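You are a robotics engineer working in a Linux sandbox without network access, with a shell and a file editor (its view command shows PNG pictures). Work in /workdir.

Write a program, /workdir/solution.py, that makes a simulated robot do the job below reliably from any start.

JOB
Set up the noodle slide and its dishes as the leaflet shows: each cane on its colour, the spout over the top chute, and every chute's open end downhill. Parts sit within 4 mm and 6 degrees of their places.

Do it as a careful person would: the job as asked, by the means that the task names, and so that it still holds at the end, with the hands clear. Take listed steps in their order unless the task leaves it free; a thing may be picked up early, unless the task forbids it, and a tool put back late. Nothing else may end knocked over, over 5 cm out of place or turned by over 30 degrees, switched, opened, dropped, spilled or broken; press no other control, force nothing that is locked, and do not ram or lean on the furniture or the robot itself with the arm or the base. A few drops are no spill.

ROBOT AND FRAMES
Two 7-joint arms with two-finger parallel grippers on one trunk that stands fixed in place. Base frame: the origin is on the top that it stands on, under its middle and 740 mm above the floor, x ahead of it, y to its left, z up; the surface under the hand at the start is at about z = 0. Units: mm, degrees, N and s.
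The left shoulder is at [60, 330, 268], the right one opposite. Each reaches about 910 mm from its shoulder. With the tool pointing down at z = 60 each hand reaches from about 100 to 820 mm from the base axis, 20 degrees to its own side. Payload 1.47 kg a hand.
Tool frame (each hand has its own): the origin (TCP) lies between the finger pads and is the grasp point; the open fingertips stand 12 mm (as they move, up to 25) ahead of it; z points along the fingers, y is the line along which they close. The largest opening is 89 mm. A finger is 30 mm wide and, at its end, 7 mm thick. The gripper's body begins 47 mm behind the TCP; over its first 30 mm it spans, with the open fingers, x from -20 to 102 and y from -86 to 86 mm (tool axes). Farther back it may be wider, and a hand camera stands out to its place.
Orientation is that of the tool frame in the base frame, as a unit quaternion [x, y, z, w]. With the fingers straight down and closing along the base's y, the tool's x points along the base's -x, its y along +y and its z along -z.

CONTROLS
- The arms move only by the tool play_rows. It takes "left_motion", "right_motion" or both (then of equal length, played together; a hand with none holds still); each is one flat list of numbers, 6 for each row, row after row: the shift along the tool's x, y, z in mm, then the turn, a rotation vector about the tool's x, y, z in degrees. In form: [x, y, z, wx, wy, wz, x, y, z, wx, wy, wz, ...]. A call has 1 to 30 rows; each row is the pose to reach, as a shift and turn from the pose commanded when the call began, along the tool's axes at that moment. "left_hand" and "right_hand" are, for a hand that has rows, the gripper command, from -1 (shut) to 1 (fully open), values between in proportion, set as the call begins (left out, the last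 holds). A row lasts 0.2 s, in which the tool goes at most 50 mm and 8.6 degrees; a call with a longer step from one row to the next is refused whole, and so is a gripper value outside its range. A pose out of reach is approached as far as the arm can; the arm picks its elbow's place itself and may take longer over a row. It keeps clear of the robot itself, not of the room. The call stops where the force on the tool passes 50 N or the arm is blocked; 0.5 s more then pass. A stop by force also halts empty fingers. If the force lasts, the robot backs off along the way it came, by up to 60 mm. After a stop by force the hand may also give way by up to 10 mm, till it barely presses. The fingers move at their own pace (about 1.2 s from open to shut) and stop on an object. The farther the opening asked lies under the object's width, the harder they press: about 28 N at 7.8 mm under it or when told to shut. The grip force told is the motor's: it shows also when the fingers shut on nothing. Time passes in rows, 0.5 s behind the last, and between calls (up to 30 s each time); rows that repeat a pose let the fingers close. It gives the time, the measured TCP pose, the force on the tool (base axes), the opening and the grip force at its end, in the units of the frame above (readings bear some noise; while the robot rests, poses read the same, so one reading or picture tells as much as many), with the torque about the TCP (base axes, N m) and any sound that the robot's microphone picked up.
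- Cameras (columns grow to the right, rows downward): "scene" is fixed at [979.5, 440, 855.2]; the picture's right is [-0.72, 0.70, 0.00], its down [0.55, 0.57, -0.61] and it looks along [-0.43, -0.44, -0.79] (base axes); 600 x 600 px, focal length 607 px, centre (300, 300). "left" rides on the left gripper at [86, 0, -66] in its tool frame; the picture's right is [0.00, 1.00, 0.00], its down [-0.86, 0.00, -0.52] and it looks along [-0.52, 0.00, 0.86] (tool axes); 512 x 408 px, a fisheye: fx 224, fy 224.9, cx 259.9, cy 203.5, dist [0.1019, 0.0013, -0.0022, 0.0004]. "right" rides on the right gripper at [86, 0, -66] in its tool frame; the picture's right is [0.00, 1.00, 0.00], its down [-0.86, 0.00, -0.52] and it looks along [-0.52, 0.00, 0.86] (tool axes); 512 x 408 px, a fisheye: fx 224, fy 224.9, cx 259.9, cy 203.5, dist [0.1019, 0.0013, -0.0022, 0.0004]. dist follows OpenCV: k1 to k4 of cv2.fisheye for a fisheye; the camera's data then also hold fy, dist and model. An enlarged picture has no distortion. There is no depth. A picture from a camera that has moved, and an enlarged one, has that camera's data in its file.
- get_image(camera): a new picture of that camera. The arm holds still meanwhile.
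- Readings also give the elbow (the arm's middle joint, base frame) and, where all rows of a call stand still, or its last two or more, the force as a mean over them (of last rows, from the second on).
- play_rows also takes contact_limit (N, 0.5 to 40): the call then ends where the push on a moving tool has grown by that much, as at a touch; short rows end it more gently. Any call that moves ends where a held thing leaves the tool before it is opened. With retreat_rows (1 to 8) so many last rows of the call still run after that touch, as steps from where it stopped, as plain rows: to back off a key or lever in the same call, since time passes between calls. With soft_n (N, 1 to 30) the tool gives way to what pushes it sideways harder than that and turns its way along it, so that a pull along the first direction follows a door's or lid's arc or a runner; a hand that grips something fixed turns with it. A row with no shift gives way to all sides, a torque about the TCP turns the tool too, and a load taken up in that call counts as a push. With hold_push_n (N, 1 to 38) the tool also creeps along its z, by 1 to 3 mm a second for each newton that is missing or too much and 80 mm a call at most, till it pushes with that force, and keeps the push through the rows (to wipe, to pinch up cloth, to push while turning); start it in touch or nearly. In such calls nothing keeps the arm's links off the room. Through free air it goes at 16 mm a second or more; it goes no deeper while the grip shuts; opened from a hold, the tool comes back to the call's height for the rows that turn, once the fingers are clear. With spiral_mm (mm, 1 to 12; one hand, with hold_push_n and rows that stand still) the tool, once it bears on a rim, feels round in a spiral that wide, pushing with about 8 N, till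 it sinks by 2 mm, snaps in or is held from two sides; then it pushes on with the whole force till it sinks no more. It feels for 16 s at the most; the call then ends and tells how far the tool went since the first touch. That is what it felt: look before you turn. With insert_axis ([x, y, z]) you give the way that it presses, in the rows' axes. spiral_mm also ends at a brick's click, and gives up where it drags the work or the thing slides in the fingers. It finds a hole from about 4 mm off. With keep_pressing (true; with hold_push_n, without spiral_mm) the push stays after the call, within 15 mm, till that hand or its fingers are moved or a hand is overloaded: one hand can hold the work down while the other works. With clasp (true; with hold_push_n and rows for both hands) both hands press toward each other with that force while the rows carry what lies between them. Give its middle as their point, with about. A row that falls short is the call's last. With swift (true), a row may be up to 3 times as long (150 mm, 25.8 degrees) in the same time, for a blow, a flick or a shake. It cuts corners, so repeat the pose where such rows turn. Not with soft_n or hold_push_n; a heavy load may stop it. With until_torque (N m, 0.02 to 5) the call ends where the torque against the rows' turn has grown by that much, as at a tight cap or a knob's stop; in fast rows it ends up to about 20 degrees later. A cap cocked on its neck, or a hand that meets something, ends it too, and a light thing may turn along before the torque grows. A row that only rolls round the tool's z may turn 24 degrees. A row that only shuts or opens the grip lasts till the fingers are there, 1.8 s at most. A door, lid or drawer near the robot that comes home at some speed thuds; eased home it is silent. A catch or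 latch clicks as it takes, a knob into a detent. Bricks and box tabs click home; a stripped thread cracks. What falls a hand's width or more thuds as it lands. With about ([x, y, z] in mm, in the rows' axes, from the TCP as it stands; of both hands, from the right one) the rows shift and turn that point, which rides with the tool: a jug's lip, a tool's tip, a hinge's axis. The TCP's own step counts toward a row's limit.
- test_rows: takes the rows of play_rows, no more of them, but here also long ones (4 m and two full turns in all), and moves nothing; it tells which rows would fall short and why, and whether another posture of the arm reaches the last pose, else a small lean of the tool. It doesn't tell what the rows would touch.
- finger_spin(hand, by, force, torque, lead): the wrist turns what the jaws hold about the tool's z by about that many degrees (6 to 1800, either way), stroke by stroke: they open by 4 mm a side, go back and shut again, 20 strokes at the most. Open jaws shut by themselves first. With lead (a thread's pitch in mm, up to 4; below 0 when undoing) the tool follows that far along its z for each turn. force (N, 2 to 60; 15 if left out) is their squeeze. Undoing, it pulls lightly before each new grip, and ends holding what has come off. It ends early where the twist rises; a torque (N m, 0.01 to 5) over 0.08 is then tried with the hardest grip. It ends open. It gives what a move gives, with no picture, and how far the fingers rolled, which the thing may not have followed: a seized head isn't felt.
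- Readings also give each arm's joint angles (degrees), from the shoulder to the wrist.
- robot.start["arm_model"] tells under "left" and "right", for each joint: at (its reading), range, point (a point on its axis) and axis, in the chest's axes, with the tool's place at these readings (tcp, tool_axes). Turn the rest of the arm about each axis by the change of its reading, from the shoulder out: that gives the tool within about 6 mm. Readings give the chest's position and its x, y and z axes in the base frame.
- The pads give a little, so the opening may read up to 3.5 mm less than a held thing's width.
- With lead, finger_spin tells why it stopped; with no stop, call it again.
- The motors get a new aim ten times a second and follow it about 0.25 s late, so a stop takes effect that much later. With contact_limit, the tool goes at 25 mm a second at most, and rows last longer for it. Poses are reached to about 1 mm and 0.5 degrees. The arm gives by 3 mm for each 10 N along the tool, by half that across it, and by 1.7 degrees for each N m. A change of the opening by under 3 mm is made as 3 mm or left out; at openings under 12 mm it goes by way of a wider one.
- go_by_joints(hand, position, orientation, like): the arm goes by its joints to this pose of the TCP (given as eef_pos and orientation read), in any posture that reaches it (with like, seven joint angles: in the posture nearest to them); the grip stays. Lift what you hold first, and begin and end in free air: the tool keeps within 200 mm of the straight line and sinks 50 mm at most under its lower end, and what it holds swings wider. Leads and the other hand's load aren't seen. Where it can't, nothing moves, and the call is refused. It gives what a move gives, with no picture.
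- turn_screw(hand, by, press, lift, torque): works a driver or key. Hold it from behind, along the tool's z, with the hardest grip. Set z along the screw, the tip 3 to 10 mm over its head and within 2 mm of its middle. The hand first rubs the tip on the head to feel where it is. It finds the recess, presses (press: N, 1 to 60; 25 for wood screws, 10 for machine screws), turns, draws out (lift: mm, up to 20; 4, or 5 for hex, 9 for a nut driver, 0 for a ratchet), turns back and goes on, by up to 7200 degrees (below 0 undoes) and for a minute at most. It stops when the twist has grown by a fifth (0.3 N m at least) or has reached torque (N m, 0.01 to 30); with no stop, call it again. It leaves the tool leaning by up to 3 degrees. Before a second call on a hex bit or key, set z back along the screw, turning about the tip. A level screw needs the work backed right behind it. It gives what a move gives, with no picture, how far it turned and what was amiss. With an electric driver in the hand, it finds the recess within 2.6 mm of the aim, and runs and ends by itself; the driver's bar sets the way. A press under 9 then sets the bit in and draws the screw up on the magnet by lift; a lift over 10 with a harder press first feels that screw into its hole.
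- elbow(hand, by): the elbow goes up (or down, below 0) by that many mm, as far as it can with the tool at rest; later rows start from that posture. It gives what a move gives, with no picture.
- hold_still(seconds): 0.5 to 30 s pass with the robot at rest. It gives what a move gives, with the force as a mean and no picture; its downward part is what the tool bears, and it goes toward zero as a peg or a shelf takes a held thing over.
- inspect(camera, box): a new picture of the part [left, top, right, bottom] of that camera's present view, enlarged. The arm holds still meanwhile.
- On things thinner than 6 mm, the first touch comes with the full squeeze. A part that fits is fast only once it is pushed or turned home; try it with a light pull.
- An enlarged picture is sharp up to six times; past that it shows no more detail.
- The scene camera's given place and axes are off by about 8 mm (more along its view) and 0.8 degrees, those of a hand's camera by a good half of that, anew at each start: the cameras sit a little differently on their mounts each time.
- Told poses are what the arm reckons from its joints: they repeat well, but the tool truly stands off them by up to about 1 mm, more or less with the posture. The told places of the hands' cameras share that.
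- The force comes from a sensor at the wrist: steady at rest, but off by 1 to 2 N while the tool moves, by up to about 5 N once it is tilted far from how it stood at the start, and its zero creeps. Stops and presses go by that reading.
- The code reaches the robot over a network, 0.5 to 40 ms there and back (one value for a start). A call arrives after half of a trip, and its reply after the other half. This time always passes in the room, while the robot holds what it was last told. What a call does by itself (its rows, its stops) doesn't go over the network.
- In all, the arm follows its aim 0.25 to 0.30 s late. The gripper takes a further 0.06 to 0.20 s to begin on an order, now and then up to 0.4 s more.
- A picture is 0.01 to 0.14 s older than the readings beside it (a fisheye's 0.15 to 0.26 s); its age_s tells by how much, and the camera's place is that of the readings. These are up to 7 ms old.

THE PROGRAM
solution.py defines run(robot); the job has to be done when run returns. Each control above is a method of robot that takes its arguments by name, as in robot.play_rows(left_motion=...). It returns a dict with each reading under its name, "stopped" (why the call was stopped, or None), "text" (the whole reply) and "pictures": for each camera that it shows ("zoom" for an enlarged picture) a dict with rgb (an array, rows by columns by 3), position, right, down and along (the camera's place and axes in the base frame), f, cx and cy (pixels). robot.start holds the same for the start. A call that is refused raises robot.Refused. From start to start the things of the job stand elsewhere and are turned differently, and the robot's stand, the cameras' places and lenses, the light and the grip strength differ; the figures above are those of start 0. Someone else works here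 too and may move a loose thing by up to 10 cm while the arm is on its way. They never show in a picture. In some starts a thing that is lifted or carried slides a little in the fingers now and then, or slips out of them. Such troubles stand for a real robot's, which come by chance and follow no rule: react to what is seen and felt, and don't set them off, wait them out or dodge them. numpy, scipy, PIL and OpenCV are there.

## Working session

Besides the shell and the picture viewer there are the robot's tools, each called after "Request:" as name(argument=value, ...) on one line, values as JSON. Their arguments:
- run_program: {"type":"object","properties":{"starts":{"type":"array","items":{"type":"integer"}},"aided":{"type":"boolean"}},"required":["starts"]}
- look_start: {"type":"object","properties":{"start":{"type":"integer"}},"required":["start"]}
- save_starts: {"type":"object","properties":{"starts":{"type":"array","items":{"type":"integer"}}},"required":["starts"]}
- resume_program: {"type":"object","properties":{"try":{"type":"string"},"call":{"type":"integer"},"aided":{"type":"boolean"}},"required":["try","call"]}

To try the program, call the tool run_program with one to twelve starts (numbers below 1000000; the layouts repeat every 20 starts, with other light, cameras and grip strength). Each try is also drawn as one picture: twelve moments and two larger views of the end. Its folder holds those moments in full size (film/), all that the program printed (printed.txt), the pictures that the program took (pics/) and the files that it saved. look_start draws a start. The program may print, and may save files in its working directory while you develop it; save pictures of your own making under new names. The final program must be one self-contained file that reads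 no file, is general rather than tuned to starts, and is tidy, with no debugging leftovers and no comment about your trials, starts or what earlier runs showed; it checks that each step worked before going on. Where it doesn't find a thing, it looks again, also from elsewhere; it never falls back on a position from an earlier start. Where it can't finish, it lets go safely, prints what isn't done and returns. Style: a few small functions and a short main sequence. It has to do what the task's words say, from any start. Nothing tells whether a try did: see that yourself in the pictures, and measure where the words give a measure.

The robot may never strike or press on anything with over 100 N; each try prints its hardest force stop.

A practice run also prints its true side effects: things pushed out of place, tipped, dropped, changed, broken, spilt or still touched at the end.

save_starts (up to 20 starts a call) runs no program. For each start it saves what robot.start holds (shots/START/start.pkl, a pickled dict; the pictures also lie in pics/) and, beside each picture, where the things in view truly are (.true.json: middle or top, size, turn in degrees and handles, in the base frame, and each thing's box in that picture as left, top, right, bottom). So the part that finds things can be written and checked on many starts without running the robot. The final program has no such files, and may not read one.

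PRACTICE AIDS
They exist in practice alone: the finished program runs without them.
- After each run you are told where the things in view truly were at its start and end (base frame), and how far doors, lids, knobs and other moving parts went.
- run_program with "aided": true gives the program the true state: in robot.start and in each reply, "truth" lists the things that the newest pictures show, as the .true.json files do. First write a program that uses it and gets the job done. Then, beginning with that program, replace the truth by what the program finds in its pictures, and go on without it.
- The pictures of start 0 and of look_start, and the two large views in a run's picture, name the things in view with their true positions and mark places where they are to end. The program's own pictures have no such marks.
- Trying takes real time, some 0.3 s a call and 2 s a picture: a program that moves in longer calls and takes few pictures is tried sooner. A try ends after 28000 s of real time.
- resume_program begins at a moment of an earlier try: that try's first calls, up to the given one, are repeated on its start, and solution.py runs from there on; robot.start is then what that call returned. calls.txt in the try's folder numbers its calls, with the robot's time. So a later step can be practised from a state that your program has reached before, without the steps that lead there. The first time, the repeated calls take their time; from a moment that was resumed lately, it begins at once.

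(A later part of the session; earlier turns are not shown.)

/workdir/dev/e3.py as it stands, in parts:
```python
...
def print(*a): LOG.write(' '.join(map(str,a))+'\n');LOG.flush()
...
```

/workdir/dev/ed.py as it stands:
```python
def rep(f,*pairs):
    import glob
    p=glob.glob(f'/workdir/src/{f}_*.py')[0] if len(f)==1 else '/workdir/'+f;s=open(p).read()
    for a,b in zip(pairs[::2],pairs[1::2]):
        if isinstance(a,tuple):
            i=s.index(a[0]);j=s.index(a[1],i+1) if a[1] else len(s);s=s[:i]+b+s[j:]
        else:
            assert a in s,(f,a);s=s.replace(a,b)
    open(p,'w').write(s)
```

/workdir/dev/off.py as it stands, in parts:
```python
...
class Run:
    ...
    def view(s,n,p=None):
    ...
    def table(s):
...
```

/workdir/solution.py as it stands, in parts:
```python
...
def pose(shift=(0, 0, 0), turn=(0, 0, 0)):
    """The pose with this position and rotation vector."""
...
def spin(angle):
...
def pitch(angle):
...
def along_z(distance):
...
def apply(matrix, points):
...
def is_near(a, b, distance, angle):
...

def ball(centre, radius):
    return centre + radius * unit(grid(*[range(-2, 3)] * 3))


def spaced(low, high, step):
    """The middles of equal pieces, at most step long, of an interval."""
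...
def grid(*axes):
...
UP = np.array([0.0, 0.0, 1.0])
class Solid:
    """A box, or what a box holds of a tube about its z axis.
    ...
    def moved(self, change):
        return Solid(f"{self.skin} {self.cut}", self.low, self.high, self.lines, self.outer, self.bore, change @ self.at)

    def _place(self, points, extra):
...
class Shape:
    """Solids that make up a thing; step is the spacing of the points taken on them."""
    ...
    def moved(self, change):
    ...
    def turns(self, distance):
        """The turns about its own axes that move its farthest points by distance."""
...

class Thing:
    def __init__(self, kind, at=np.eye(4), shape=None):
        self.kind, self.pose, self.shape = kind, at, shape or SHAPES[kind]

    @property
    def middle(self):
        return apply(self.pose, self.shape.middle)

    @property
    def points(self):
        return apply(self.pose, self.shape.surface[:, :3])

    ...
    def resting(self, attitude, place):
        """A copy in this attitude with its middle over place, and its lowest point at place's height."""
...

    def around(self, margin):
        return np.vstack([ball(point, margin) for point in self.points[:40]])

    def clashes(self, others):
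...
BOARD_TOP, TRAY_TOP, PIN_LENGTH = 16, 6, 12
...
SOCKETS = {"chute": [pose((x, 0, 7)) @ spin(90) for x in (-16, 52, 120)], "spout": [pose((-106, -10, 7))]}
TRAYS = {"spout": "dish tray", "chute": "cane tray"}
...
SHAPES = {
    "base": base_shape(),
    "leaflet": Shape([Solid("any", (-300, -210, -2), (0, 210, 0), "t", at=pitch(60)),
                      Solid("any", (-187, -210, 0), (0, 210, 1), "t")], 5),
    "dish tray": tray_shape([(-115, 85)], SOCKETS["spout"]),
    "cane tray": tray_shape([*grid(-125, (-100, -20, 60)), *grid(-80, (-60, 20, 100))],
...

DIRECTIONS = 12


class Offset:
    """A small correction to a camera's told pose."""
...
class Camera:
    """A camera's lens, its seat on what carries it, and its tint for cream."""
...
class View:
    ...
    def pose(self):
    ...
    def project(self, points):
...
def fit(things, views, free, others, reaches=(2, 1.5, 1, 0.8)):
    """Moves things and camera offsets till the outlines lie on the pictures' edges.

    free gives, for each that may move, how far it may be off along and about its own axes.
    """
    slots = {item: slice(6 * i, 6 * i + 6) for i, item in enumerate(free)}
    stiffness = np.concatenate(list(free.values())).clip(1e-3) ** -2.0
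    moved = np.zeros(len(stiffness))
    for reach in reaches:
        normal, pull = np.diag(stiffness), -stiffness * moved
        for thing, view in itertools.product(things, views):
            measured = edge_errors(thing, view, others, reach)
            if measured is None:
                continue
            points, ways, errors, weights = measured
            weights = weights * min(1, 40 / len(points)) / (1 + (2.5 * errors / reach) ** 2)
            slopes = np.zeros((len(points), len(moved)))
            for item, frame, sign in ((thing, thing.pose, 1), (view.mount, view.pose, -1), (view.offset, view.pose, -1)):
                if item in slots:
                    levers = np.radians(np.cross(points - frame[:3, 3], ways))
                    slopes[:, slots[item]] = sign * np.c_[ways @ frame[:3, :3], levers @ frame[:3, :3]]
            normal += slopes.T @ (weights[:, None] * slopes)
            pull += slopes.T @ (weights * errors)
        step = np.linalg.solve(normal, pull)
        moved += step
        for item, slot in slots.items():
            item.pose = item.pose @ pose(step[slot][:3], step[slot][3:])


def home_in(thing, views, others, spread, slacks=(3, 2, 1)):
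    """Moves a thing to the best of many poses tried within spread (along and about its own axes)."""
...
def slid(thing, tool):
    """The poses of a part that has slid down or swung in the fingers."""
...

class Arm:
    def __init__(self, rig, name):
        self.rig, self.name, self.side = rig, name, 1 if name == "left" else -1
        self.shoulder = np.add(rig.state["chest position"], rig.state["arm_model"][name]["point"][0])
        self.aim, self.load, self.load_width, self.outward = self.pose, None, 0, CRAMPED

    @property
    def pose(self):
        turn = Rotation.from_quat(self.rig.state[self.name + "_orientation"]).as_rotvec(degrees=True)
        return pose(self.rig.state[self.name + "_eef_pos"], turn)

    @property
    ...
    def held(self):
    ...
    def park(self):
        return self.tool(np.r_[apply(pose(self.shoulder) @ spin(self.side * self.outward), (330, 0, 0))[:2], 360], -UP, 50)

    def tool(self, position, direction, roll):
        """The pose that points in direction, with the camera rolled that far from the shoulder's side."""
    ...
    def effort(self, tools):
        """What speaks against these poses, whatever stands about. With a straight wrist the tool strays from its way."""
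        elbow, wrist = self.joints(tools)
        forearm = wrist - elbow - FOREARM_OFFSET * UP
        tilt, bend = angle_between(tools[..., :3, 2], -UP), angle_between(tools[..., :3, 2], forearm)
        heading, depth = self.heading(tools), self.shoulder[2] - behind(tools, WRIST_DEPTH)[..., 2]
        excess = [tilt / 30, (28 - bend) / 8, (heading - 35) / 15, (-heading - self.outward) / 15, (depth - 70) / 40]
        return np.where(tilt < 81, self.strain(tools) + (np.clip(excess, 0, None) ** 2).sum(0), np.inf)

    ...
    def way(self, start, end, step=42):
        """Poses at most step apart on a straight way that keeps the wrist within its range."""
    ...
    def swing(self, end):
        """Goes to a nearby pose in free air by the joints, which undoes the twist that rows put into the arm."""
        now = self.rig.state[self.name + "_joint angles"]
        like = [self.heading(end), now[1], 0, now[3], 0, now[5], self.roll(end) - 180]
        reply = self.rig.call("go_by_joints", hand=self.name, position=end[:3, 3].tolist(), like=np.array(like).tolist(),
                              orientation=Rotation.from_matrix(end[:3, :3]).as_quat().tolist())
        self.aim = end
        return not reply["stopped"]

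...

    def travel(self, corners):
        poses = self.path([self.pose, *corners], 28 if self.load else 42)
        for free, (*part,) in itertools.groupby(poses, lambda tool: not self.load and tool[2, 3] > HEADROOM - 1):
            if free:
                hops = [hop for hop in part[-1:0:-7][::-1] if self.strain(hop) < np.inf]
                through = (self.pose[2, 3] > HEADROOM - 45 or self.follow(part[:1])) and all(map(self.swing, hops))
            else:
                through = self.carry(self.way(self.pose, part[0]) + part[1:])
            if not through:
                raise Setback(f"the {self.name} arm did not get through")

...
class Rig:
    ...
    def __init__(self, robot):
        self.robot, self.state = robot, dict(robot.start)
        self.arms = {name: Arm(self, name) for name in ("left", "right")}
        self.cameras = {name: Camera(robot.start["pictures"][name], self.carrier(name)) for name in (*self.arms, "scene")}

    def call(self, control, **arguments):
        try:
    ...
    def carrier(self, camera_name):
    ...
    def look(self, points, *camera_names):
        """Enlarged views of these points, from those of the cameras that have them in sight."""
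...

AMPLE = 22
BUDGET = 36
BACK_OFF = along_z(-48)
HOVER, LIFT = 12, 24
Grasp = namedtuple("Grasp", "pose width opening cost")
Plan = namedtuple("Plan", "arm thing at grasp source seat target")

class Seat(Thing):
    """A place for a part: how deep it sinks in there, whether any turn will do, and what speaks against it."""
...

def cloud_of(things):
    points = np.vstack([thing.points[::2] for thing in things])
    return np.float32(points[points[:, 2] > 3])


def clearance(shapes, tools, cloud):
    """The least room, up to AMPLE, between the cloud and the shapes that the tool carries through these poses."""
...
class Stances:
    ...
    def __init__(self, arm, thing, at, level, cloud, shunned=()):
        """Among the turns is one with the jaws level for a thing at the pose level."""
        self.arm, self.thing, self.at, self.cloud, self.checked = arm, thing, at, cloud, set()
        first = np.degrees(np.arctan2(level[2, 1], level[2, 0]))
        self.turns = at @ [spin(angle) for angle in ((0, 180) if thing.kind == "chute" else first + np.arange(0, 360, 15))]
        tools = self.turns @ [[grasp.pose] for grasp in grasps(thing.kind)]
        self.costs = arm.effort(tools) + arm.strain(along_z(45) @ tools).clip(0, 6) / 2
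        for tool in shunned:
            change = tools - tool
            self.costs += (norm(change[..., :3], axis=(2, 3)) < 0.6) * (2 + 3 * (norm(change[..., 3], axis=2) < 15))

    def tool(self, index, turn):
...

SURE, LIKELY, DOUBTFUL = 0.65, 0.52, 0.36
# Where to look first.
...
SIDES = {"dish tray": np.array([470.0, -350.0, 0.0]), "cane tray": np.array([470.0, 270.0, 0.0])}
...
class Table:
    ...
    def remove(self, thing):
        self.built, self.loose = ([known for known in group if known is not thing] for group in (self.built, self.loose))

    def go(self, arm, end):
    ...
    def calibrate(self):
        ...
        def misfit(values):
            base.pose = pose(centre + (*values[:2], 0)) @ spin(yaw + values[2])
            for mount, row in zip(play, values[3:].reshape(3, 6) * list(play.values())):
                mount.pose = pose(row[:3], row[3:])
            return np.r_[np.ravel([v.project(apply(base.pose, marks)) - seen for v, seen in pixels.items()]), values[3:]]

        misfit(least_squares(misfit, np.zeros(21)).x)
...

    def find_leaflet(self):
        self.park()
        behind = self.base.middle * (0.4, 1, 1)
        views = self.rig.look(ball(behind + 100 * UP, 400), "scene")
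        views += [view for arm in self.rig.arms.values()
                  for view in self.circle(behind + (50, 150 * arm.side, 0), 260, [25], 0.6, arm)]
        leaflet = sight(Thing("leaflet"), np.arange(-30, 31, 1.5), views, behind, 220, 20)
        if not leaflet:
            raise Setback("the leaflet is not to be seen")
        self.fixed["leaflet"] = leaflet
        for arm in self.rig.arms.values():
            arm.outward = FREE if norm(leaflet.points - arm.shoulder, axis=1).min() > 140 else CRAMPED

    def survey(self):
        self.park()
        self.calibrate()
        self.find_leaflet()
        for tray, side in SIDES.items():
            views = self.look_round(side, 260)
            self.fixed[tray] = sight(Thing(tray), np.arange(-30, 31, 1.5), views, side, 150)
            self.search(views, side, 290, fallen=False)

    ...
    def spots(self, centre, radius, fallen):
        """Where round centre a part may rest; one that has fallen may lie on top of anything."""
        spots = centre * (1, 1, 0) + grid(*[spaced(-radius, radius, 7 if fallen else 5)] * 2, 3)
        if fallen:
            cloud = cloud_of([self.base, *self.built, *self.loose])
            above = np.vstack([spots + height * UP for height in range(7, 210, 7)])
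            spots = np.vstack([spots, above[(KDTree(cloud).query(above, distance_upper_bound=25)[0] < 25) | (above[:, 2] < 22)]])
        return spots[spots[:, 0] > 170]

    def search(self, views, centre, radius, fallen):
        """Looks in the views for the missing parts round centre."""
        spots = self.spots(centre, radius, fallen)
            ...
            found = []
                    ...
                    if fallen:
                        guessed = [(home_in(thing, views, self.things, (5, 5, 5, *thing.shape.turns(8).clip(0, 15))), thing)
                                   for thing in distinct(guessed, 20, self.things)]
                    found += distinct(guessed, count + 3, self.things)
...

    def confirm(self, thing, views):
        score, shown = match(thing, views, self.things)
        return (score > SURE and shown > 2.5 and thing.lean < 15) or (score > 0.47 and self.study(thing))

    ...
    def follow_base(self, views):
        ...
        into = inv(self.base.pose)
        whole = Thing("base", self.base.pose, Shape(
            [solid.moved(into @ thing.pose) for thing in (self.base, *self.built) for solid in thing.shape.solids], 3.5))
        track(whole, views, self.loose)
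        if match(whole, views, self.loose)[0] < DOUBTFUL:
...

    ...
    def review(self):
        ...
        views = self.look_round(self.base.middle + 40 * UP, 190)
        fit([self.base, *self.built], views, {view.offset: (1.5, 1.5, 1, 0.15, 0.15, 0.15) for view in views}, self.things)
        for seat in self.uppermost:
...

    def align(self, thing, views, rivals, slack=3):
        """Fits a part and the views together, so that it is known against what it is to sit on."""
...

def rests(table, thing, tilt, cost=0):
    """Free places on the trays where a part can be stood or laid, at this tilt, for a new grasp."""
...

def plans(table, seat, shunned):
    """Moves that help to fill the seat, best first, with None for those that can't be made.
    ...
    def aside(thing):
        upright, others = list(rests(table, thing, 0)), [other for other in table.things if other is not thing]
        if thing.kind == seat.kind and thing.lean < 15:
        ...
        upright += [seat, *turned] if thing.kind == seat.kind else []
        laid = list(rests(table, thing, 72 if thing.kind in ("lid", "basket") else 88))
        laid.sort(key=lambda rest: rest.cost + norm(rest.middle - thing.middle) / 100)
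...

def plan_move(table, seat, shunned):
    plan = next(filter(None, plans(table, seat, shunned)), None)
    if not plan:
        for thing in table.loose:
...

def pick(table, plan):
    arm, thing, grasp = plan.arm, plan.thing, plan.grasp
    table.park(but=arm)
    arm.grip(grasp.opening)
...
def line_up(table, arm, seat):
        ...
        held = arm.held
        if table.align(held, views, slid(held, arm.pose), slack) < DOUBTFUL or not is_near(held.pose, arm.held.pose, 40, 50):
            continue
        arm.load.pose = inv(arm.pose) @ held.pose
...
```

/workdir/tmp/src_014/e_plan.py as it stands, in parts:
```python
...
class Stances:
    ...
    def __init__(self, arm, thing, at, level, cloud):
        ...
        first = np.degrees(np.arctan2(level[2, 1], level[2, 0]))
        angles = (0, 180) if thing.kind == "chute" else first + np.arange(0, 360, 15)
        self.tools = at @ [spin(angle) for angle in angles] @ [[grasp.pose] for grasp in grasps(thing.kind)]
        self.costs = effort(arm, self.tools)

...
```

```bash
cd /workdir && ./py - <<'E'
from ed import rep
rep('a','''        return Solid(f"{self.skin} {self.cut}", self.low, self.high, self.lines, self.outer, self.bore, change @ self.at)
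''','''        colours = f"{self.skin} {self.cut}"
        return Solid(colours, self.low, self.high, self.lines, self.outer, self.bore, change @ self.at)
''','''def ball(centre, radius):
''','''def ball(centre, radius):
    """Points all over a sphere."""
''','''class Thing:
''','''class Thing:
    """A shape at a pose."""

''','''    def around(self, margin):
''','''    def around(self, margin):
        """Points that enclose the thing with this margin."""
''')
rep('c','''            for item, frame, sign in ((thing, thing.pose, 1), (view.mount, view.pose, -1), (view.offset, view.pose, -1)):
                if item in slots:
''','''            for item, sign in ((thing, 1), (view.mount, -1), (view.offset, -1)):
                if item in slots:
                    frame = thing.pose if item is thing else view.pose
''','DIRECTIONS = 12\n','''DIRECTIONS = 12
# How far a calibrated camera may still be off in one view, along and about its axes.
VIEW_PLAY = (1.5, 1.5, 1, 0.15, 0.15, 0.15)
''')
rep('d','''        return self.tool(np.r_[apply(pose(self.shoulder) @ spin(self.side * self.outward), (330, 0, 0))[:2], 360], -UP, 50)
''','''        x, y, _ = self.shoulder + 330 * spin(self.side * self.outward)[:3, 0]
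        return self.tool(np.array([x, y, 360]), -UP, 50)
''','''"""What speaks against these poses, whatever stands about. With a straight wrist the tool strays from its way."""''',
'''"""What speaks against these poses, whatever stands about; a straight wrist makes the tool stray."""''',
'''        reply = self.rig.call("go_by_joints", hand=self.name, position=end[:3, 3].tolist(), like=np.array(like).tolist(),
                              orientation=Rotation.from_matrix(end[:3, :3]).as_quat().tolist())
''','''        reply = self.rig.call("go_by_joints", hand=self.name, position=end[:3, 3].tolist(),
                              orientation=Rotation.from_matrix(end[:3, :3]).as_quat().tolist(),
                              like=[float(angle) for angle in like])
''','''        self.cameras = {name: Camera(robot.start["pictures"][name], self.carrier(name)) for name in (*self.arms, "scene")}
''','''        self.cameras = {name: Camera(robot.start["pictures"][name], self.carrier(name))
                        for name in (*self.arms, "scene")}
''','''class Arm:
''','''class Arm:
    """One arm: where it reaches, how it moves, and the load in its fingers (a thing in the tool's frame)."""

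''','''    def travel(self, corners):
''','''    def travel(self, corners):
        """Goes through the corners: by the joints while empty and high up, else by rows."""
''')
rep('e','''        self.turns = at @ [spin(angle) for angle in ((0, 180) if thing.kind == "chute" else first + np.arange(0, 360, 15))]
''','''        angles = (0, 180) if thing.kind == "chute" else first + np.arange(0, 360, 15)
        self.turns = at @ [spin(angle) for angle in angles]
''','''AMPLE = 22
BUDGET = 36
BACK_OFF = along_z(-48)
HOVER, LIFT = 12, 24
Grasp = namedtuple("Grasp", "pose width opening cost")
''','''AMPLE = 22  # Room between a hand and a thing that leaves nothing to gain.
BUDGET = 36  # The highest cost of a plan that is worth trying.
BACK_OFF = along_z(-48)
HOVER, LIFT = 12, 24
Grasp = namedtuple("Grasp", "pose width opening cost")
# A part, taken to be at the pose at, and the poses of the tool where it is grasped and where it is seated.
''','''def cloud_of(things):
''','''def cloud_of(things):
    """Points on the things, for a hand to keep clear of."""
''')
rep('f','''        self.built, self.loose = ([known for known in group if known is not thing] for group in (self.built, self.loose))
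''','''        self.built = [seat for seat in self.built if seat is not thing]
        self.loose = [part for part in self.loose if part is not thing]
''','''            return np.r_[np.ravel([v.project(apply(base.pose, marks)) - seen for v, seen in pixels.items()]), values[3:]]
''','''            errors = [view.project(apply(base.pose, marks)) - seen for view, seen in pixels.items()]
            return np.r_[np.ravel(errors), values[3:]]
''','''            spots = np.vstack([spots, above[(KDTree(cloud).query(above, distance_upper_bound=25)[0] < 25) | (above[:, 2] < 22)]])
''','''            propped = KDTree(cloud).query(above, distance_upper_bound=25)[0] < 25
            spots = np.vstack([spots, above[propped | (above[:, 2] < 22)]])
''','''                        guessed = [(home_in(thing, views, self.things, (5, 5, 5, *thing.shape.turns(8).clip(0, 15))), thing)
''','''                        spread = (5, 5, 5, *SHAPES[kind].turns(8).clip(0, 15))
                        guessed = [(home_in(thing, views, self.things, spread), thing)
''','''        whole = Thing("base", self.base.pose, Shape(
            [solid.moved(into @ thing.pose) for thing in (self.base, *self.built) for solid in thing.shape.solids], 3.5))
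''','''        solids = [solid.moved(into @ thing.pose) for thing in (self.base, *self.built) for solid in thing.shape.solids]
        whole = Thing("base", self.base.pose, Shape(solids, 3.5))
''','(1.5, 1.5, 1, 0.15, 0.15, 0.15)','VIEW_PLAY',
'''SURE, LIKELY''','''# Scores for how well the pictures bear out a thing's pose.
SURE, LIKELY''','''    def survey(self):
''','''    def survey(self):
        """Finds the base, the leaflet, the trays and the parts that are laid out."""
''','''    def confirm(self, thing, views):
''','''    def confirm(self, thing, views):
        """Whether a part that seems to show in the views is there; in doubt a hand goes to look."""
''','''    def find_leaflet(self):
''','''    def find_leaflet(self):
        """Finds the leaflet, which stands between the robot and the base, so as to keep clear of it."""
''')
rep('g',('def rests(','def plans('),'''def free_sockets(table, thing, cost):
    """Seats for a part with pins in its tray's sockets."""
    tray = table.fixed[TRAYS[thing.kind]]
    seats = [Seat(thing.kind, tray.pose @ socket @ spin(angle), PIN_LENGTH, thing.kind == "spout", cost)
             for socket in SOCKETS[thing.kind] for angle in (0, 180) if tray]
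    ignored = [tray] if thing.lean < 15 else [tray, thing]
    cloud = cloud_of(other for other in table.things if other not in ignored)
    return [seat for seat in seats if clearance([seat.shape], [seat.pose], cloud) > 5]


def rests(table, thing, tilt, cost=0):
    """Free places on the trays where a part can be stood or laid, at this tilt, for a new grasp."""
    if thing.kind in SOCKETS and not tilt:
        return free_sockets(table, thing, cost)
    cloud = cloud_of(other for other in table.things if other is not thing)
    low, tall = (KDTree(cloud[cloud[:, 2] > height, :2]) for height in (TRAY_TOP + 1, 25))
    trays, seats = filter(None, map(table.fixed.get, SIDES)), []
    for tray, x, yaw in itertools.product(trays, (-100, 0, 100), range(0, 360, 45) if tilt else [0]):
        attitude = spin(yaw) @ pitch(tilt) @ spin(np.copysign(90, thing.pose[2, 1]))
        spots = apply(tray.pose, grid(spaced(x - 45, x + 45, 10), spaced(-100, 100, 10), TRAY_TOP))
        outlines = (spots[:, None] + thing.resting(attitude, 0 * UP).points[:60])[..., :2]
        floor, room = (tree.query(outlines)[0].min(1) for tree in (low, tall))
        same_place = norm((spots - thing.middle)[:, :2], axis=1) < 50
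        best = (floor.clip(0, 15) + room.clip(0, 150) / 15 - 30 * same_place).argmax()
        if room[best] > 25 and (floor[best] > 6 or tilt):
            at = thing.resting(attitude, spots[best]).pose
            seats.append(Seat(thing.kind, at, 36 if tilt else 10, cost=cost + 4 * (floor[best] <= 6)))
    return seats


''','upright, others = list(rests(table, thing, 0)),','upright, others = rests(table, thing, 0),',
'laid = list(rests(table, thing, 72 if thing.kind in ("lid", "basket") else 88))','laid = rests(table, thing, 72 if thing.kind in ("lid", "basket") else 88)',
'''        if table.align(held, views, slid(held, arm.pose), slack) < DOUBTFUL or not is_near(held.pose, arm.held.pose, 40, 50):
''','''        score = table.align(held, views, slid(held, arm.pose), slack)
        if score < DOUBTFUL or not is_near(held.pose, arm.held.pose, 40, 50):
''','''def pick(table, plan):
''','''def pick(table, plan):
    """Looks at the part once more, grasps it, checks the grip and lifts it."""
''','''def plan_move(table, seat, shunned):
''','''def plan_move(table, seat, shunned):
    """The best move that can be made; if there is none, the parts are measured anew for the next try."""
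''')
E
./build final; awk 'length>120{print FILENAME":"FNR": "$0}' src/*.py; python3 - <<'E'
import re,collections
s=open('/workdir/solution.py').read();c=collections.Counter(re.findall(r'[A-Za-z_]\w*',s))
print([n for n in re.findall(r'^\s*(?:def|class) (\w+)',s,re.M)+re.findall(r'\b[A-Z_]{3,}\b',s) if c[n]<2])
E
cat dev/drop.py; cat tmp/t24.py; timeout 400 ./py tmp/t24.py 100 112 2>&1 | cut -c1-170
```

```text
1749 solution.py
['run', 'INTER_CUBIC', 'BORDER_REPLICATE', 'MORPH_ELLIPSE']


# ---- practice harness: lets parts fall in mid-carry
_tr=Arm.travel
def _travel(self,corners):
    if 'rg' not in _G:_G['rg']=np.random.default_rng(int(abs(sum(self.rig.robot.start['left_eef_pos']))*10)+int(self.rig.robot.start['pictures']['scene']['rgb'].sum()));_G['dropped']=set()
    rg=_G['rg'];k=len(_G['table'].built)
    if self.load and k not in _G['dropped']:
        _G['dropped'].add(k)
        if rg.random()<0.25:
            w=self.path([self.pose,*corners],28);_tr(self,w[:1+rg.integers(min(len(w),12 if rg.random()<.5 else 99))]);_log('!! advance DROP',_fmt(self.held))
            self.load=None;self.grip(self.opening+12);self.rig.robot.hold_still(seconds=2);_G['n']+=1
            raise Setback('dropped for practice')
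    return _tr(self,corners)
Arm.travel=_travel
exec(open('tmp/mk.py').read())
def case(seed):
    rg=np.random.default_rng(seed)
    s=rg.integers(20);k=rg.integers(17);T=upto(mk(s),k);st=T.seats[k]
    t=[t for t in T.loose if t.kind==st.kind][0];T.remove(t)
    cl=cloud_of(T.things)
    for _ in range(400):
        f=rg.random()**1.3;p=(t.middle*(1-f)+st.middle*f+rg.normal(size=3)*45)*(1,1,0)
        att=spin(rg.random()*360)@(pose(turn=(rg.choice([75,-75,90,180]),0,0)) if t.kind=='chute' else pitch({'lid':40,'basin':0,'basket':0}.get(t.kind,90))@spin(rg.choice([20,160])+0.))
        x=t.resting(att,p);p[2]=cl[KDTree(x.points[:,:2]).query(cl[:,:2],distance_upper_bound=4)[0]<3,2].max(initial=0)
        x=t.resting(att,p)
        if p[2]<(12 if seed%3 else 37) and p[0]>220:break
    T.loose.append(x);return s,k,T,st,x
if __name__=='__main__':
  for seed in range(int(sys.argv[1]),int(sys.argv[2])):
    s,k,T,st,x=case(seed);print(seed,'L',s,k,x.kind,x.middle.round(),'lean %.0f'%x.lean,flush=True)
    print('  ->',solve(T,st,show=False),flush=True)
100 L 15 14 chute [629. 180.  39.] lean 180
   8s chute left w20/30 c6.5 [672 174 69 -16 -25] r245 -> [576 312 44 -0 -62] r70 seat c0 lean 88 e1.2 c0.0 e5.2 c2.0
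   1s chute left w9/19 c4.0 [616 261 47 0 53] r21 -> [612 -24 194 35 3] r137 seat c4 lean 0 e3.9 c2.9 e1.6 c0.0
   0s chute right w40/62 c3.8 [633 -22 181 -0 0] r292 -> [633 -22 181 0 -0] r112 seat c0 lean 0 e0.0 c0.0 e0.0 c0.0
  -> 3
101 L 6 16 spout [ 401. -250.   45.] lean 90
  -> 1
102 L 8 2 cup [ 610. -161.   39.] lean 90
  -> 1
103 L 11 5 lid [ 498. -409.   25.] lean 40
  -> 1
104 L 14 14 chute [520. 168.  30.] lean 90
  -> 1
105 L 5 10 blue cane [450. 255.  34.] lean 90
   14s blue cane right w24/46 c4.3 [459 239 55 -19 36] r75 -> [515 -420 72 0 50] r245 seat c6 lean 0 e2.2 c0.0 e2.8 c0.0
   0s blue cane right w24/46 c1.6 [515 -398 88 -0 0] r130 -> [590 84 98 0 0] r36 seat c0 lean 0 e0.0 c0.0 e0.3 c0.0
  -> 2
106 L 10 16 spout [ 423. -230.   42.] lean 90
  -> 1
107 L 2 11 chute [724. 243.  39.] lean 180
  -> 1
108 L 0 14 chute [583. 183.  34.] lean 75
   5s chute left w24/34 c2.9 [662 200 56 -5 -17] r201 -> [569 219 45 -1 10] r102 seat c0 lean 88 e0.3 c0.8 e0.1 c5.5
   1s chute left w9/19 c4.0 [564 301 47 53 -0] r283 -> [551 18 194 4 35] r205 seat c0 lean 0 e3.9 c2.2 e1.8 c0.0
  -> 2
109 L 11 9 blue cane [408. 170.  22.] lean 90
  -> 1
110 L 11 15 white cane [ 434. -254.   22.] lean 90
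  -> 1
111 L 9 2 cup [ 510. -136.   45.] lean 90
  -> 1
```

```bash
cd /workdir; ls; cat build; wc -l solution.py src/*; ls runs | tail -20
```

```text
__pycache__
build
dev
lg
log.txt
lq
pics
py
runs
shots
solution.py
src
start0
tmp
#!/bin/bash
cd /workdir; cat src/*.py > solution.py; [ "$1" != final ] && cat dev/debug.py $@ >> solution.py; python3 -m py_compile solution.py; wc -l solution.py
  1749 solution.py
   287 src/a_shapes.py
   182 src/b_parts.py
   321 src/c_vision.py
   218 src/d_robot.py
   199 src/e_plan.py
   301 src/f_table.py
   241 src/g_steps.py
  3498 total
022_start68
022_start70
022_start73
022_start75
022_start77
022_start85
024_start0
025_start0
026_start69
026_start71
026_start72
026_start74
026_start76
026_start78
026_start79
026_start81
026_start83
026_start90
026_start93
026_start97
```

```bash
cd /workdir; cat src/a_shapes.py src/b_parts.py
```

```text
"""Sets up the noodle slide and its dishes, in the order of the leaflet.

Every thing has a small solid model. The models are matched to the pictures to
find the things and to calibrate the cameras, and they keep the hands clear.
Poses are 4 x 4 matrices in the base frame; units are mm, degrees and N.
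"""
import heapq
import itertools
from collections import Counter, defaultdict, namedtuple
from contextlib import suppress
from functools import cached_property, lru_cache

import cv2
import numpy as np
from numpy.linalg import inv, norm
from scipy.optimize import least_squares
from scipy.spatial import KDTree
from scipy.spatial.transform import Rotation


# ---------------------------------------------------------------- geometry

def unit(v):
    return np.asarray(v, float) / (norm(v, axis=-1, keepdims=True) + 1e-12)


def pose(shift=(0, 0, 0), turn=(0, 0, 0)):
    """The pose with this position and rotation vector."""
    matrix = np.eye(4)
    matrix[:3, :3] = cv2.Rodrigues(np.radians(np.asarray(turn, float)))[0]
    matrix[:3, 3] = shift
    return matrix


def spin(angle):
    return pose(turn=(0, 0, angle))


def pitch(angle):
    return pose(turn=(0, angle, 0))


def along_z(distance):
    return pose((0, 0, distance))


def as_row(matrix):
    """Position and rotation vector of a pose."""
    return np.r_[matrix[:3, 3], Rotation.from_matrix(matrix[:3, :3]).as_rotvec(degrees=True)]


def apply(matrix, points):
    return np.asarray(points) @ matrix[:3, :3].T + matrix[:3, 3]


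def angle_between(a, b):
    return np.degrees(np.arccos(np.clip((unit(a) * unit(b)).sum(-1), -1, 1)))


def gap(a, b):
    """How far apart two poses are."""
    return norm(a[:3, 3] - b[:3, 3])


def is_near(a, b, distance, angle):
    return gap(a, b) < distance and norm(as_row(inv(a) @ b)[3:]) < angle


def nearest_turn(goal, at):
    """The goal, turned about its own axis to come as near to the pose at as it can."""
    change = inv(goal) @ at
    return goal @ spin(np.degrees(np.arctan2(change[1, 0] - change[0, 1], change[0, 0] + change[1, 1])))


def ball(centre, radius):
    """Points all over a sphere."""
    return centre + radius * unit(grid(*[range(-2, 3)] * 3))


def spaced(low, high, step):
    """The middles of equal pieces, at most step long, of an interval."""
    count = max(1, int(np.ceil((high - low) / step)))
    return low + (np.arange(count) + 0.5) * (high - low) / count


def grid(*axes):
    return np.stack(np.meshgrid(*axes, indexing="ij"), -1).reshape(-1, len(axes))


def radials(radius, step):
    """Level unit vectors to points about step apart round a circle."""
    angles = spaced(0, 2 * np.pi, min(step / radius, 0.8))
    return np.c_[np.cos(angles), np.sin(angles), 0 * angles]


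# ---------------------------------------------------------------- solid models

UP = np.array([0.0, 0.0, 1.0])


class Solid:
    """A box, or what a box holds of a tube about its z axis.

    colours: of the outside, and of the ends and the bore.
    lines: the outlines that show in a picture: (t)op, (b)ottom, (s)ides.
    """

    def __init__(self, colours, low, high, lines="", outer=0, bore=0, at=np.eye(4)):
        self.skin, self.cut = colours.split()[0], colours.split()[-1]
        self.low, self.high = np.array(low, float), np.array(high, float)
        self.lines, self.outer, self.bore = lines, outer, bore
        self.at, self.into = at, inv(at)

    def moved(self, change):
        colours = f"{self.skin} {self.cut}"
        return Solid(colours, self.low, self.high, self.lines, self.outer, self.bore, change @ self.at)

    def _place(self, points, extra):
        """Rows of each point that lies in the box, in the shape's frame, and its extra."""
        keep = ((points > self.low - 1e-6) & (points < self.high + 1e-6)).all(1)
        extra = np.broadcast_to(extra, (len(points), np.shape(extra)[-1]))
        return np.c_[apply(self.at, points), extra][keep]

    def edges(self, step):
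        """Rows of point and direction along the ends' outlines."""
        turned = self.at[:3, :3].T
        for end, z in (("b", self.low[2]), ("t", self.high[2])):
            if end not in self.lines:
                continue
            for radius in filter(None, (self.outer, self.bore)):
                out = radials(radius, step)
                yield self._place(radius * out + z * UP, np.cross(UP, out) @ turned)
            for x, y, _ in () if self.outer else (self.low, self.high):
                yield self._place(grid(spaced(self.low[0], self.high[0], step), y, z), turned[0])
                yield self._place(grid(x, spaced(self.low[1], self.high[1], step), z), turned[1])

    def flanks(self, eye, step):
        """Rows of point and direction along a tube's sides, as seen from eye."""
        x, y, _ = apply(self.into, eye)
        if "s" in self.lines and np.hypot(x, y) > self.outer:
            heights = spaced(self.low[2], self.high[2], step)
            for side in (-1, 1):
                a = np.arctan2(y, x) + side * np.arccos(self.outer / np.hypot(x, y))
                line = grid(self.outer * np.cos(a), self.outer * np.sin(a), heights)
                yield self._place(line, self.at[:3, 2])

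    def surface(self, step):
        """Rows of point and colour number all over the solid."""
        skin, cut = [list(COLOURS).index(self.skin)], [list(COLOURS).index(self.cut)]
        spans = [np.linspace(a, b, int((b - a) / step) + 2) for a, b in zip(self.low, self.high)]
        if not self.outer:
            points = grid(*spans)
            yield self._place(points[((points == self.low) | (points == self.high)).any(1)], cut)
            return
        rings = [(self.outer, z, skin) for z in spaced(self.low[2], self.high[2], step)]
        rings += [(self.bore, z, cut) for z in spans[2] if self.bore]
        rings += [(r, z, cut) for r in spaced(self.bore, self.outer, step) for z in spans[2][[0, -1]]]
        for radius, z, colour in rings:
            yield self._place(radius * radials(radius, step) + z * UP, colour)

    def distance(self, points):
        """How far points lie outside the solid; below 0 inside it."""
        local = apply(self.into, points).T
        beyond = np.maximum(self.low[:, None] - local, local - self.high[:, None])
        if self.outer:
            radius = np.hypot(local[0], local[1])
            wall = np.maximum(radius - self.outer, self.bore - radius if self.bore else -np.inf)
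            beyond = np.array([np.maximum(wall, beyond[:2].max(0)), beyond[2]])
        return norm(np.maximum(beyond, 0), axis=0) + np.minimum(beyond.max(0), 0)

    def hides(self, points, eye, graze=0.3):
        """Which of the sight lines from points to eye pass through the solid."""
        start = apply(self.into, points).T
        way = apply(self.into, eye)[:, None] - start + 1e-9
        a, b = (self.low[:, None] + graze - start) / way, (self.high[:, None] - graze - start) / way
        enter, leave = np.minimum(a, b).max(0).clip(0), np.maximum(a, b).min(0).clip(None, 1)
        if not self.outer:
            return enter < leave
        speed = way[0] ** 2 + way[1] ** 2
        middle = -(start[0] * way[0] + start[1] * way[1]) / speed
        miss = start[0] ** 2 + start[1] ** 2 - middle ** 2 * speed
        outer, inner = (np.sqrt(np.maximum(r ** 2 - miss, 0) / speed)
                        for r in (self.outer - graze, self.bore + graze))
        enter, leave = np.maximum(enter, middle - outer), np.minimum(leave, middle + outer)
        return (enter < leave) & ((enter < middle - inner) | (leave > middle + inner))


def tube(colours, radius, bottom, top, lines="", bore=0, at=np.eye(4)):
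    return Solid(colours, (-radius, -radius, bottom), (radius, radius, top), lines, radius, bore, at)


def shuffled(rows):
    """The rows in an order in which any first few are a fair sample."""
    return np.random.default_rng(0).permutation(np.vstack(list(rows)))


class Shape:
    """Solids that make up a thing; step is the spacing of the points taken on them."""

    def __init__(self, solids, step=2.5):
        self.solids, self.step = solids, step
        corners = np.vstack([apply(s.at, grid(*zip(s.low, s.high))) for s in solids])
        self.middle, self.half_size = (corners.max(0) + corners.min(0)) / 2, np.ptp(corners, axis=0) / 2
        self.radius = norm(corners - self.middle, axis=1).max()

    @cached_property
    def surface(self):
        return shuffled(rows for s in self.solids for rows in s.surface(1.5 * self.step))

    @cached_property
    def edges(self):
        return [rows for s in self.solids for rows in s.edges(self.step)]

    def moved(self, change):
        return Shape([solid.moved(change) for solid in self.solids], self.step)

    def turns(self, distance):
        """The turns about its own axes that move its farthest points by distance."""
        return np.degrees(distance / np.sqrt(self.half_size @ self.half_size - self.half_size ** 2))

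    def outline(self, eye):
        return shuffled(self.edges + [rows for s in self.solids for rows in s.flanks(eye, self.step)])

    def facing(self, eye, count):
        """Of count surface rows, the third that faces eye most squarely."""
        rows = self.surface[:count]
        rise = self.distance(rows[:, :3] + unit(eye - rows[:, :3]))
        return rows[np.argsort(-rise)[:count // 3]]

    def distance(self, points):
        return np.min([s.distance(points) for s in self.solids], 0)


class Thing:
    """A shape at a pose."""

    def __init__(self, kind, at=np.eye(4), shape=None):
        self.kind, self.pose, self.shape = kind, at, shape or SHAPES[kind]

    @property
    def middle(self):
        return apply(self.pose, self.shape.middle)

    @property
    def points(self):
        return apply(self.pose, self.shape.surface[:, :3])

    @property
    def bottom(self):
        return self.points[:, 2].min()

    @property
    def lean(self):
        return angle_between(self.pose[:3, 2], UP)

    def copy(self, at=None):
        return Thing(self.kind, self.pose if at is None else at, self.shape)

    def resting(self, attitude, place):
        """A copy in this attitude with its middle over place, and its lowest point at place's height."""
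        turned = self.copy(attitude)
        return self.copy(pose(place - np.r_[turned.middle[:2], turned.bottom]) @ attitude)

    def around(self, margin):
        """Points that enclose the thing with this margin."""
        return np.vstack([ball(point, margin) for point in self.points[:40]])

    def clashes(self, others):
        """Whether the thing would be inside one of the others, or be the double of one."""
        points = apply(self.pose, self.shape.surface[:100, :3]) + 4.5 * UP
        for other in others:
            if norm(other.middle - self.middle) < other.shape.radius + self.shape.radius:
                apart = np.sort(other.shape.distance(apply(inv(other.pose), points)))
                if apart[12] < 0.5 or (other.kind == self.kind and apart[45] < 7):
                    return True
        return False

    def hides(self, points, eye):
        hidden = np.zeros(len(points), bool)
        towards = self.middle - eye
        near = towards @ towards - (unit(points - eye) @ towards) ** 2 < self.shape.radius ** 2
        if near.any():
            into = inv(self.pose)
            points, eye = apply(into, points[near]), apply(into, eye)
            hidden[near] = np.any([s.hides(points, eye) for s in self.shape.solids], 0)
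        return hidden


# ---------------------------------------------------------------- the kit

# Against the base's cream rings: the middle and the spread of warmth and hue, and how warmth grows with hue.
COLOURS = {
    "green": (0.28, -0.58, 0.25, 0.23, -0.55),
    "blue": (-0.58, 0.13, 0.3, 0.12, 0),
    "red": (0.66, 0.62, 0.37, 0.23, 0),
    "yellow": (1.02, -0.57, 0.27, 0.27, -1.5),
    "white": (-0.08, 0.12, 0.22, 0.07, 0),
    "cream": (0.09, 0.0, 0.22, 0.07, 0),
    "wicker": (0.36, -0.02, 0.28, 0.08, 0),
    "brown": (0.15, 0.26, 0.22, 0.07, 0),
    "any": (0, 0, 9, 9, 0),
}
CANE_LENGTH = {"yellow": 50, "blue": 95, "red": 140, "white": 180}
BOARD_TOP, TRAY_TOP, PIN_LENGTH = 16, 6, 12
# Places on the base. Each pair of pegs is listed in the way the water runs.
PEGS = {"white": [(-107, 80)], "red": [(-29, 80), (51, 80)],
        "blue": [(103, 55), (103, -25)], "yellow": [(79, -77), (-1, -77)]}
RINGS = {"basin": [(-76, -61)], "cup": [(-27, 20), (43, 0)], "pot": [(-97, 27)]}
RING_BORE = {"basin": 36.5, "cup": 23.5, "pot": 19.5}
# Where the trays have sockets for the parts with pins.
SOCKETS = {"chute": [pose((x, 0, 7)) @ spin(90) for x in (-16, 52, 120)], "spout": [pose((-106, -10, 7))]}
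TRAYS = {"spout": "dish tray", "chute": "cane tray"}
TROUGH = pose((0, 0, 47.7), (0, 4, 0))


def base_shape():
    solids = [Solid("brown", (-135, -115, 0), (135, 115, BOARD_TOP))]
    for colour, places in PEGS.items():
        for x, y in places:
            at = pose((x, y, BOARD_TOP))
            solids += [tube(colour, 16.9, -1, 0.1, "t", at=at), tube("cream", 6, 0, 17, "s", at=at),
                       tube("cream", 4.2, 17, 20, at=at)]
    for kind, bore in RING_BORE.items():
        solids += [tube("cream", bore + 4.1, 0, 6, "t", bore, pose((x, y, BOARD_TOP))) for x, y in RINGS[kind]]
    return Shape(solids, 3.5)


def tray_shape(pegs, sockets):
    solids = [Solid("any", (-160, -125, 0), (160, 125, TRAY_TOP))]
    solids += [Solid("any", (*corner, 0), (160, 125, 10), "t", at=spin(angle))
               for corner in ((156, -125), (-160, 121)) for angle in (0, 180)]
    solids += [tube("any", 5, TRAY_TOP, 22, "ts", at=pose((x, y, 0))) for x, y in pegs]
    solids += [tube("any", 13, -1, PIN_LENGTH, "ts", 7, at) for at in sockets]
    return Shape(solids, 3.5)


def cane_shape(colour):
    length = CANE_LENGTH[colour]
    low, high = length / 2 - 7, length / 2 + 7
    return Shape([tube("green cream", 11.9, 0, 1, "b", 6.3), tube("green", 12, 1, low, "s", 6.3),
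                  tube(colour, 12.2, low, high, "tbs"), tube("green", 12, high, length - 1, "s", 6.3),
                  tube("cream", 11.6, length - 1, length, "t", 6.3)], 2)


def bowl(colour, *radii):
    """A flaring dish, from its radius up to each of four heights."""
    (foot, low), *steps = radii
    walls = [tube(colour, radius, bottom, top, "tbs" * (top == steps[-1][1]), radius - 2.8)
             for (_, bottom), (radius, top) in zip(radii, steps)]
    return Shape([tube(colour, foot, 0, low, "b", foot - 3), tube(colour, foot - 3, 0, 3),
                  tube(colour, foot - 2.9, 3, low, "tb", foot - 3), *walls])


def beaker(colour, radius, height, *decoration):
    """A glazed dish with bevelled edges, whose foot mirrors what it stands on."""
    bore, foot = radius - 3, f"cream {colour}"
    return Shape([tube(colour, bore, 0, 3), tube(foot, radius, 0.7, 2, "b"), tube(foot, radius, 2, 7, "s", bore),
                  tube(colour, radius, 7, height - 1, "s", bore),
                  tube(colour, radius - 0.6, height - 1, height, "t", bore), *decoration], 2)


def pin(at=np.eye(4)):
    return [tube("cream", 4.2, 0, 2.5, "b", at=at), tube("cream", 6, 2.5, PIN_LENGTH, "ts", at=at)]


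def chute_shape():
    """A half pipe that falls towards its open end, at +x, on two legs with pins."""
    pipe = TROUGH @ pitch(90)
    solids = [Solid("green cream", (0, -20.3, -90), (20.3, 20.3, 90), "ts", 20.3, 16.7, pipe),
              Solid("cream", (0, -20, -90), (20, 20, -86), "b", 20, 0, pipe),
              Solid("cream", (-90, -20.3, 0), (90, -16.7, 4), "t", at=TROUGH),
              Solid("cream", (-90, 16.7, 0), (90, 20.3, 4), "t", at=TROUGH),
              Solid("cream", (-90, -20, 0), (-86, 20, 4), "t", at=TROUGH)]
    for x, top in ((-40, 32), (40, 26.5)):
        solids += [tube("cream", 10, PIN_LENGTH, top, "bs", at=pose((x, 0, 0))), *pin(pose((x, 0, 0)))]
    return Shape(solids)


def either_way_up(middle):
    return [np.eye(4), along_z(2 * middle) @ pitch(180)]


def both_ends(width, low, high):
    return [Hold(width, along_z(high), high - low), Hold(width, along_z(low) @ pitch(180), high - low)]


def lengthwise(length):
    """Holds across both ends, for a part that lies."""
    return [Hold(length, pose((5, 0, length / 2)) @ pitch(90) @ spin(angle), 10) for angle in (-90, 90)]


SHAPES = {
    "base": base_shape(),
    "leaflet": Shape([Solid("any", (-300, -210, -2), (0, 210, 0), "t", at=pitch(60)),
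                      Solid("any", (-187, -210, 0), (0, 210, 1), "t")], 5),
    "dish tray": tray_shape([(-115, 85)], SOCKETS["spout"]),
    "cane tray": tray_shape([*grid(-125, (-100, -20, 60)), *grid(-80, (-60, 20, 100))],
                            [at @ pose((x, 0, 0)) for at in SOCKETS["chute"] for x in (-40, 40)]),
    "basin": bowl("blue", (36, 6), (42, 11), (45, 14.5), (47.8, 34)),
    "basket": bowl("wicker", (28, 6), (34, 12), (37, 17), (39.8, 44)),
    "cup": beaker("white", 23, 46, tube("any", 23.05, 21.7, 39.5, "tb", 21.5)),
    "pot": beaker("red", 19, 32),
    "lid": Shape([tube("cream", 15, 0, 7, "bs"), tube("cream", 20, 7, 12, "tbs"),
                  tube("cream", 7, 12, 27, "tbs")], 1.5),
    "chute": chute_shape(),
    "spout": Shape([*pin(), tube("green", 21, 12, 16, "bs"), tube("green", 21, 16, 58, "ts", 18),
                    tube("cream", 4.2, 20, 52, "ts", at=pose((0, 0, 33), (0, 96, 0)))], 2),
    **{colour + " cane": cane_shape(colour) for colour in CANE_LENGTH},
}
# The parts whose turn about their own axis matters.
KEYED = ("chute", "spout")
# The changes of pose after which a part looks much the same.
LOOK_ALIKES = {"chute": [TROUGH @ spin(angle) @ inv(TROUGH) for angle in (0, 180)],
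               "spout": [end @ spin(angle) for end in either_way_up(35) for angle in range(0, 360, 10)],
               "cup": either_way_up(23), "pot": either_way_up(16)}
# A strip by which jaws can take a part: the width there, a pose at its end, how far it runs down from that,
# and how much of it the fingers have to cover.
Hold = namedtuple("Hold", "width end length cover", defaults=[9])
HOLDS = {
    "basin": [Hold(6, pose((0, 45.3, 34)), 19, 15)],
    "basket": both_ends(80, 17, 44),
    "cup": both_ends(46, 0, 46) + lengthwise(46),
    "pot": both_ends(38, 0, 32) + lengthwise(32),
    "lid": [Hold(14, along_z(27), 15), *both_ends(40, 7, 12)],
    "chute": [Hold(40, along_z(52), 16),
              *(Hold(9, pose((0, 0, 47.7), (-35, 0, 0)) @ pose((0, 15.3, 9)) @ spin(a), 17, 15) for a in (0, 180)),
              *(Hold(20, pose((-40, 0, 7)) @ pitch(180) @ spin(a), 20) for a in (-90, 90)),
              *(Hold(24, TROUGH @ pose((-78, 20 * side, -8.2), (-90 * side, 0, 0)) @ spin(a), 40, 26)
                for side in (-1, 1) for a in (0, 180))],
    "spout": [*both_ends(42, 12, 58), *lengthwise(58), Hold(12, pitch(180), 12, 8)],
    **{colour + " cane": [Hold(24, along_z(length), length)] for colour, length in CANE_LENGTH.items()},
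}
CAMERA_SHAPE = Shape([Solid("any", (0, -8, -132), (80, 8, -88)), Solid("any", (73, -16, -106), (112, 16, -60))], 5)


def finger_reach(opening):
    """How far the fingertips stand ahead of the tool's origin."""
    return 25 - 13 * ((opening - 10) / 78.5) ** 2


@lru_cache(None)
def hand_shape(opening):
    """The gripper and wrist in the tool's frame."""
    pad, tip = opening / 2, finger_reach(opening)
    solids = [Solid("any", (-22, -53, -80), (24, 53, -46)), Solid("any", (-37, -55, -170), (37, 55, -80)),
              Solid("any", (-55, -16, -130), (0, 16, -80)), tube("any", 46, -295, -170)]
    for at in (spin(0), spin(180)):
        solids += [Solid("any", (-15.5, pad, tip - 46), (15.5, pad + 7, tip), at=at),
                   Solid("any", (-10, pad + 7, tip - 46), (10, pad + 15, tip - 9), at=at),
                   Solid("any", (-14, pad - 2, -80), (14, pad + 30, tip - 43), at=at),
                   Solid("any", (-14, pad, -90), (14, 53 + 0.85 * pad, tip - 55), at=at)]
    return Shape(solids, 5)


def leaflet_steps():
    """Each step's part, its pose on the base, and how deep it sinks into its seat."""
    for kind, ring, height, depth in (("basin", "basin", 0, 6), ("basket", "basin", 3, 25), ("cup", "cup", 0, 6),
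                                      ("pot", "pot", 0, 6), ("lid", "pot", 25, 7)):
        yield from (Step(kind, pose((x, y, BOARD_TOP + height)), depth) for x, y in RINGS[ring])
    for colour, length in CANE_LENGTH.items():
        pegs = np.array(PEGS[colour])
        yield from (Step(colour + " cane", pose((x, y, BOARD_TOP)), 20) for x, y in pegs)
        x, y = pegs[-1] - pegs[0]
        seat = pose((*pegs.mean(0), BOARD_TOP + length - PIN_LENGTH)) @ spin(np.degrees(np.arctan2(y, x)))
        yield Step("spout" if colour == "white" else "chute", seat, PIN_LENGTH)


Step = namedtuple("Step", "kind seat depth")
STEPS = list(leaflet_steps())
```

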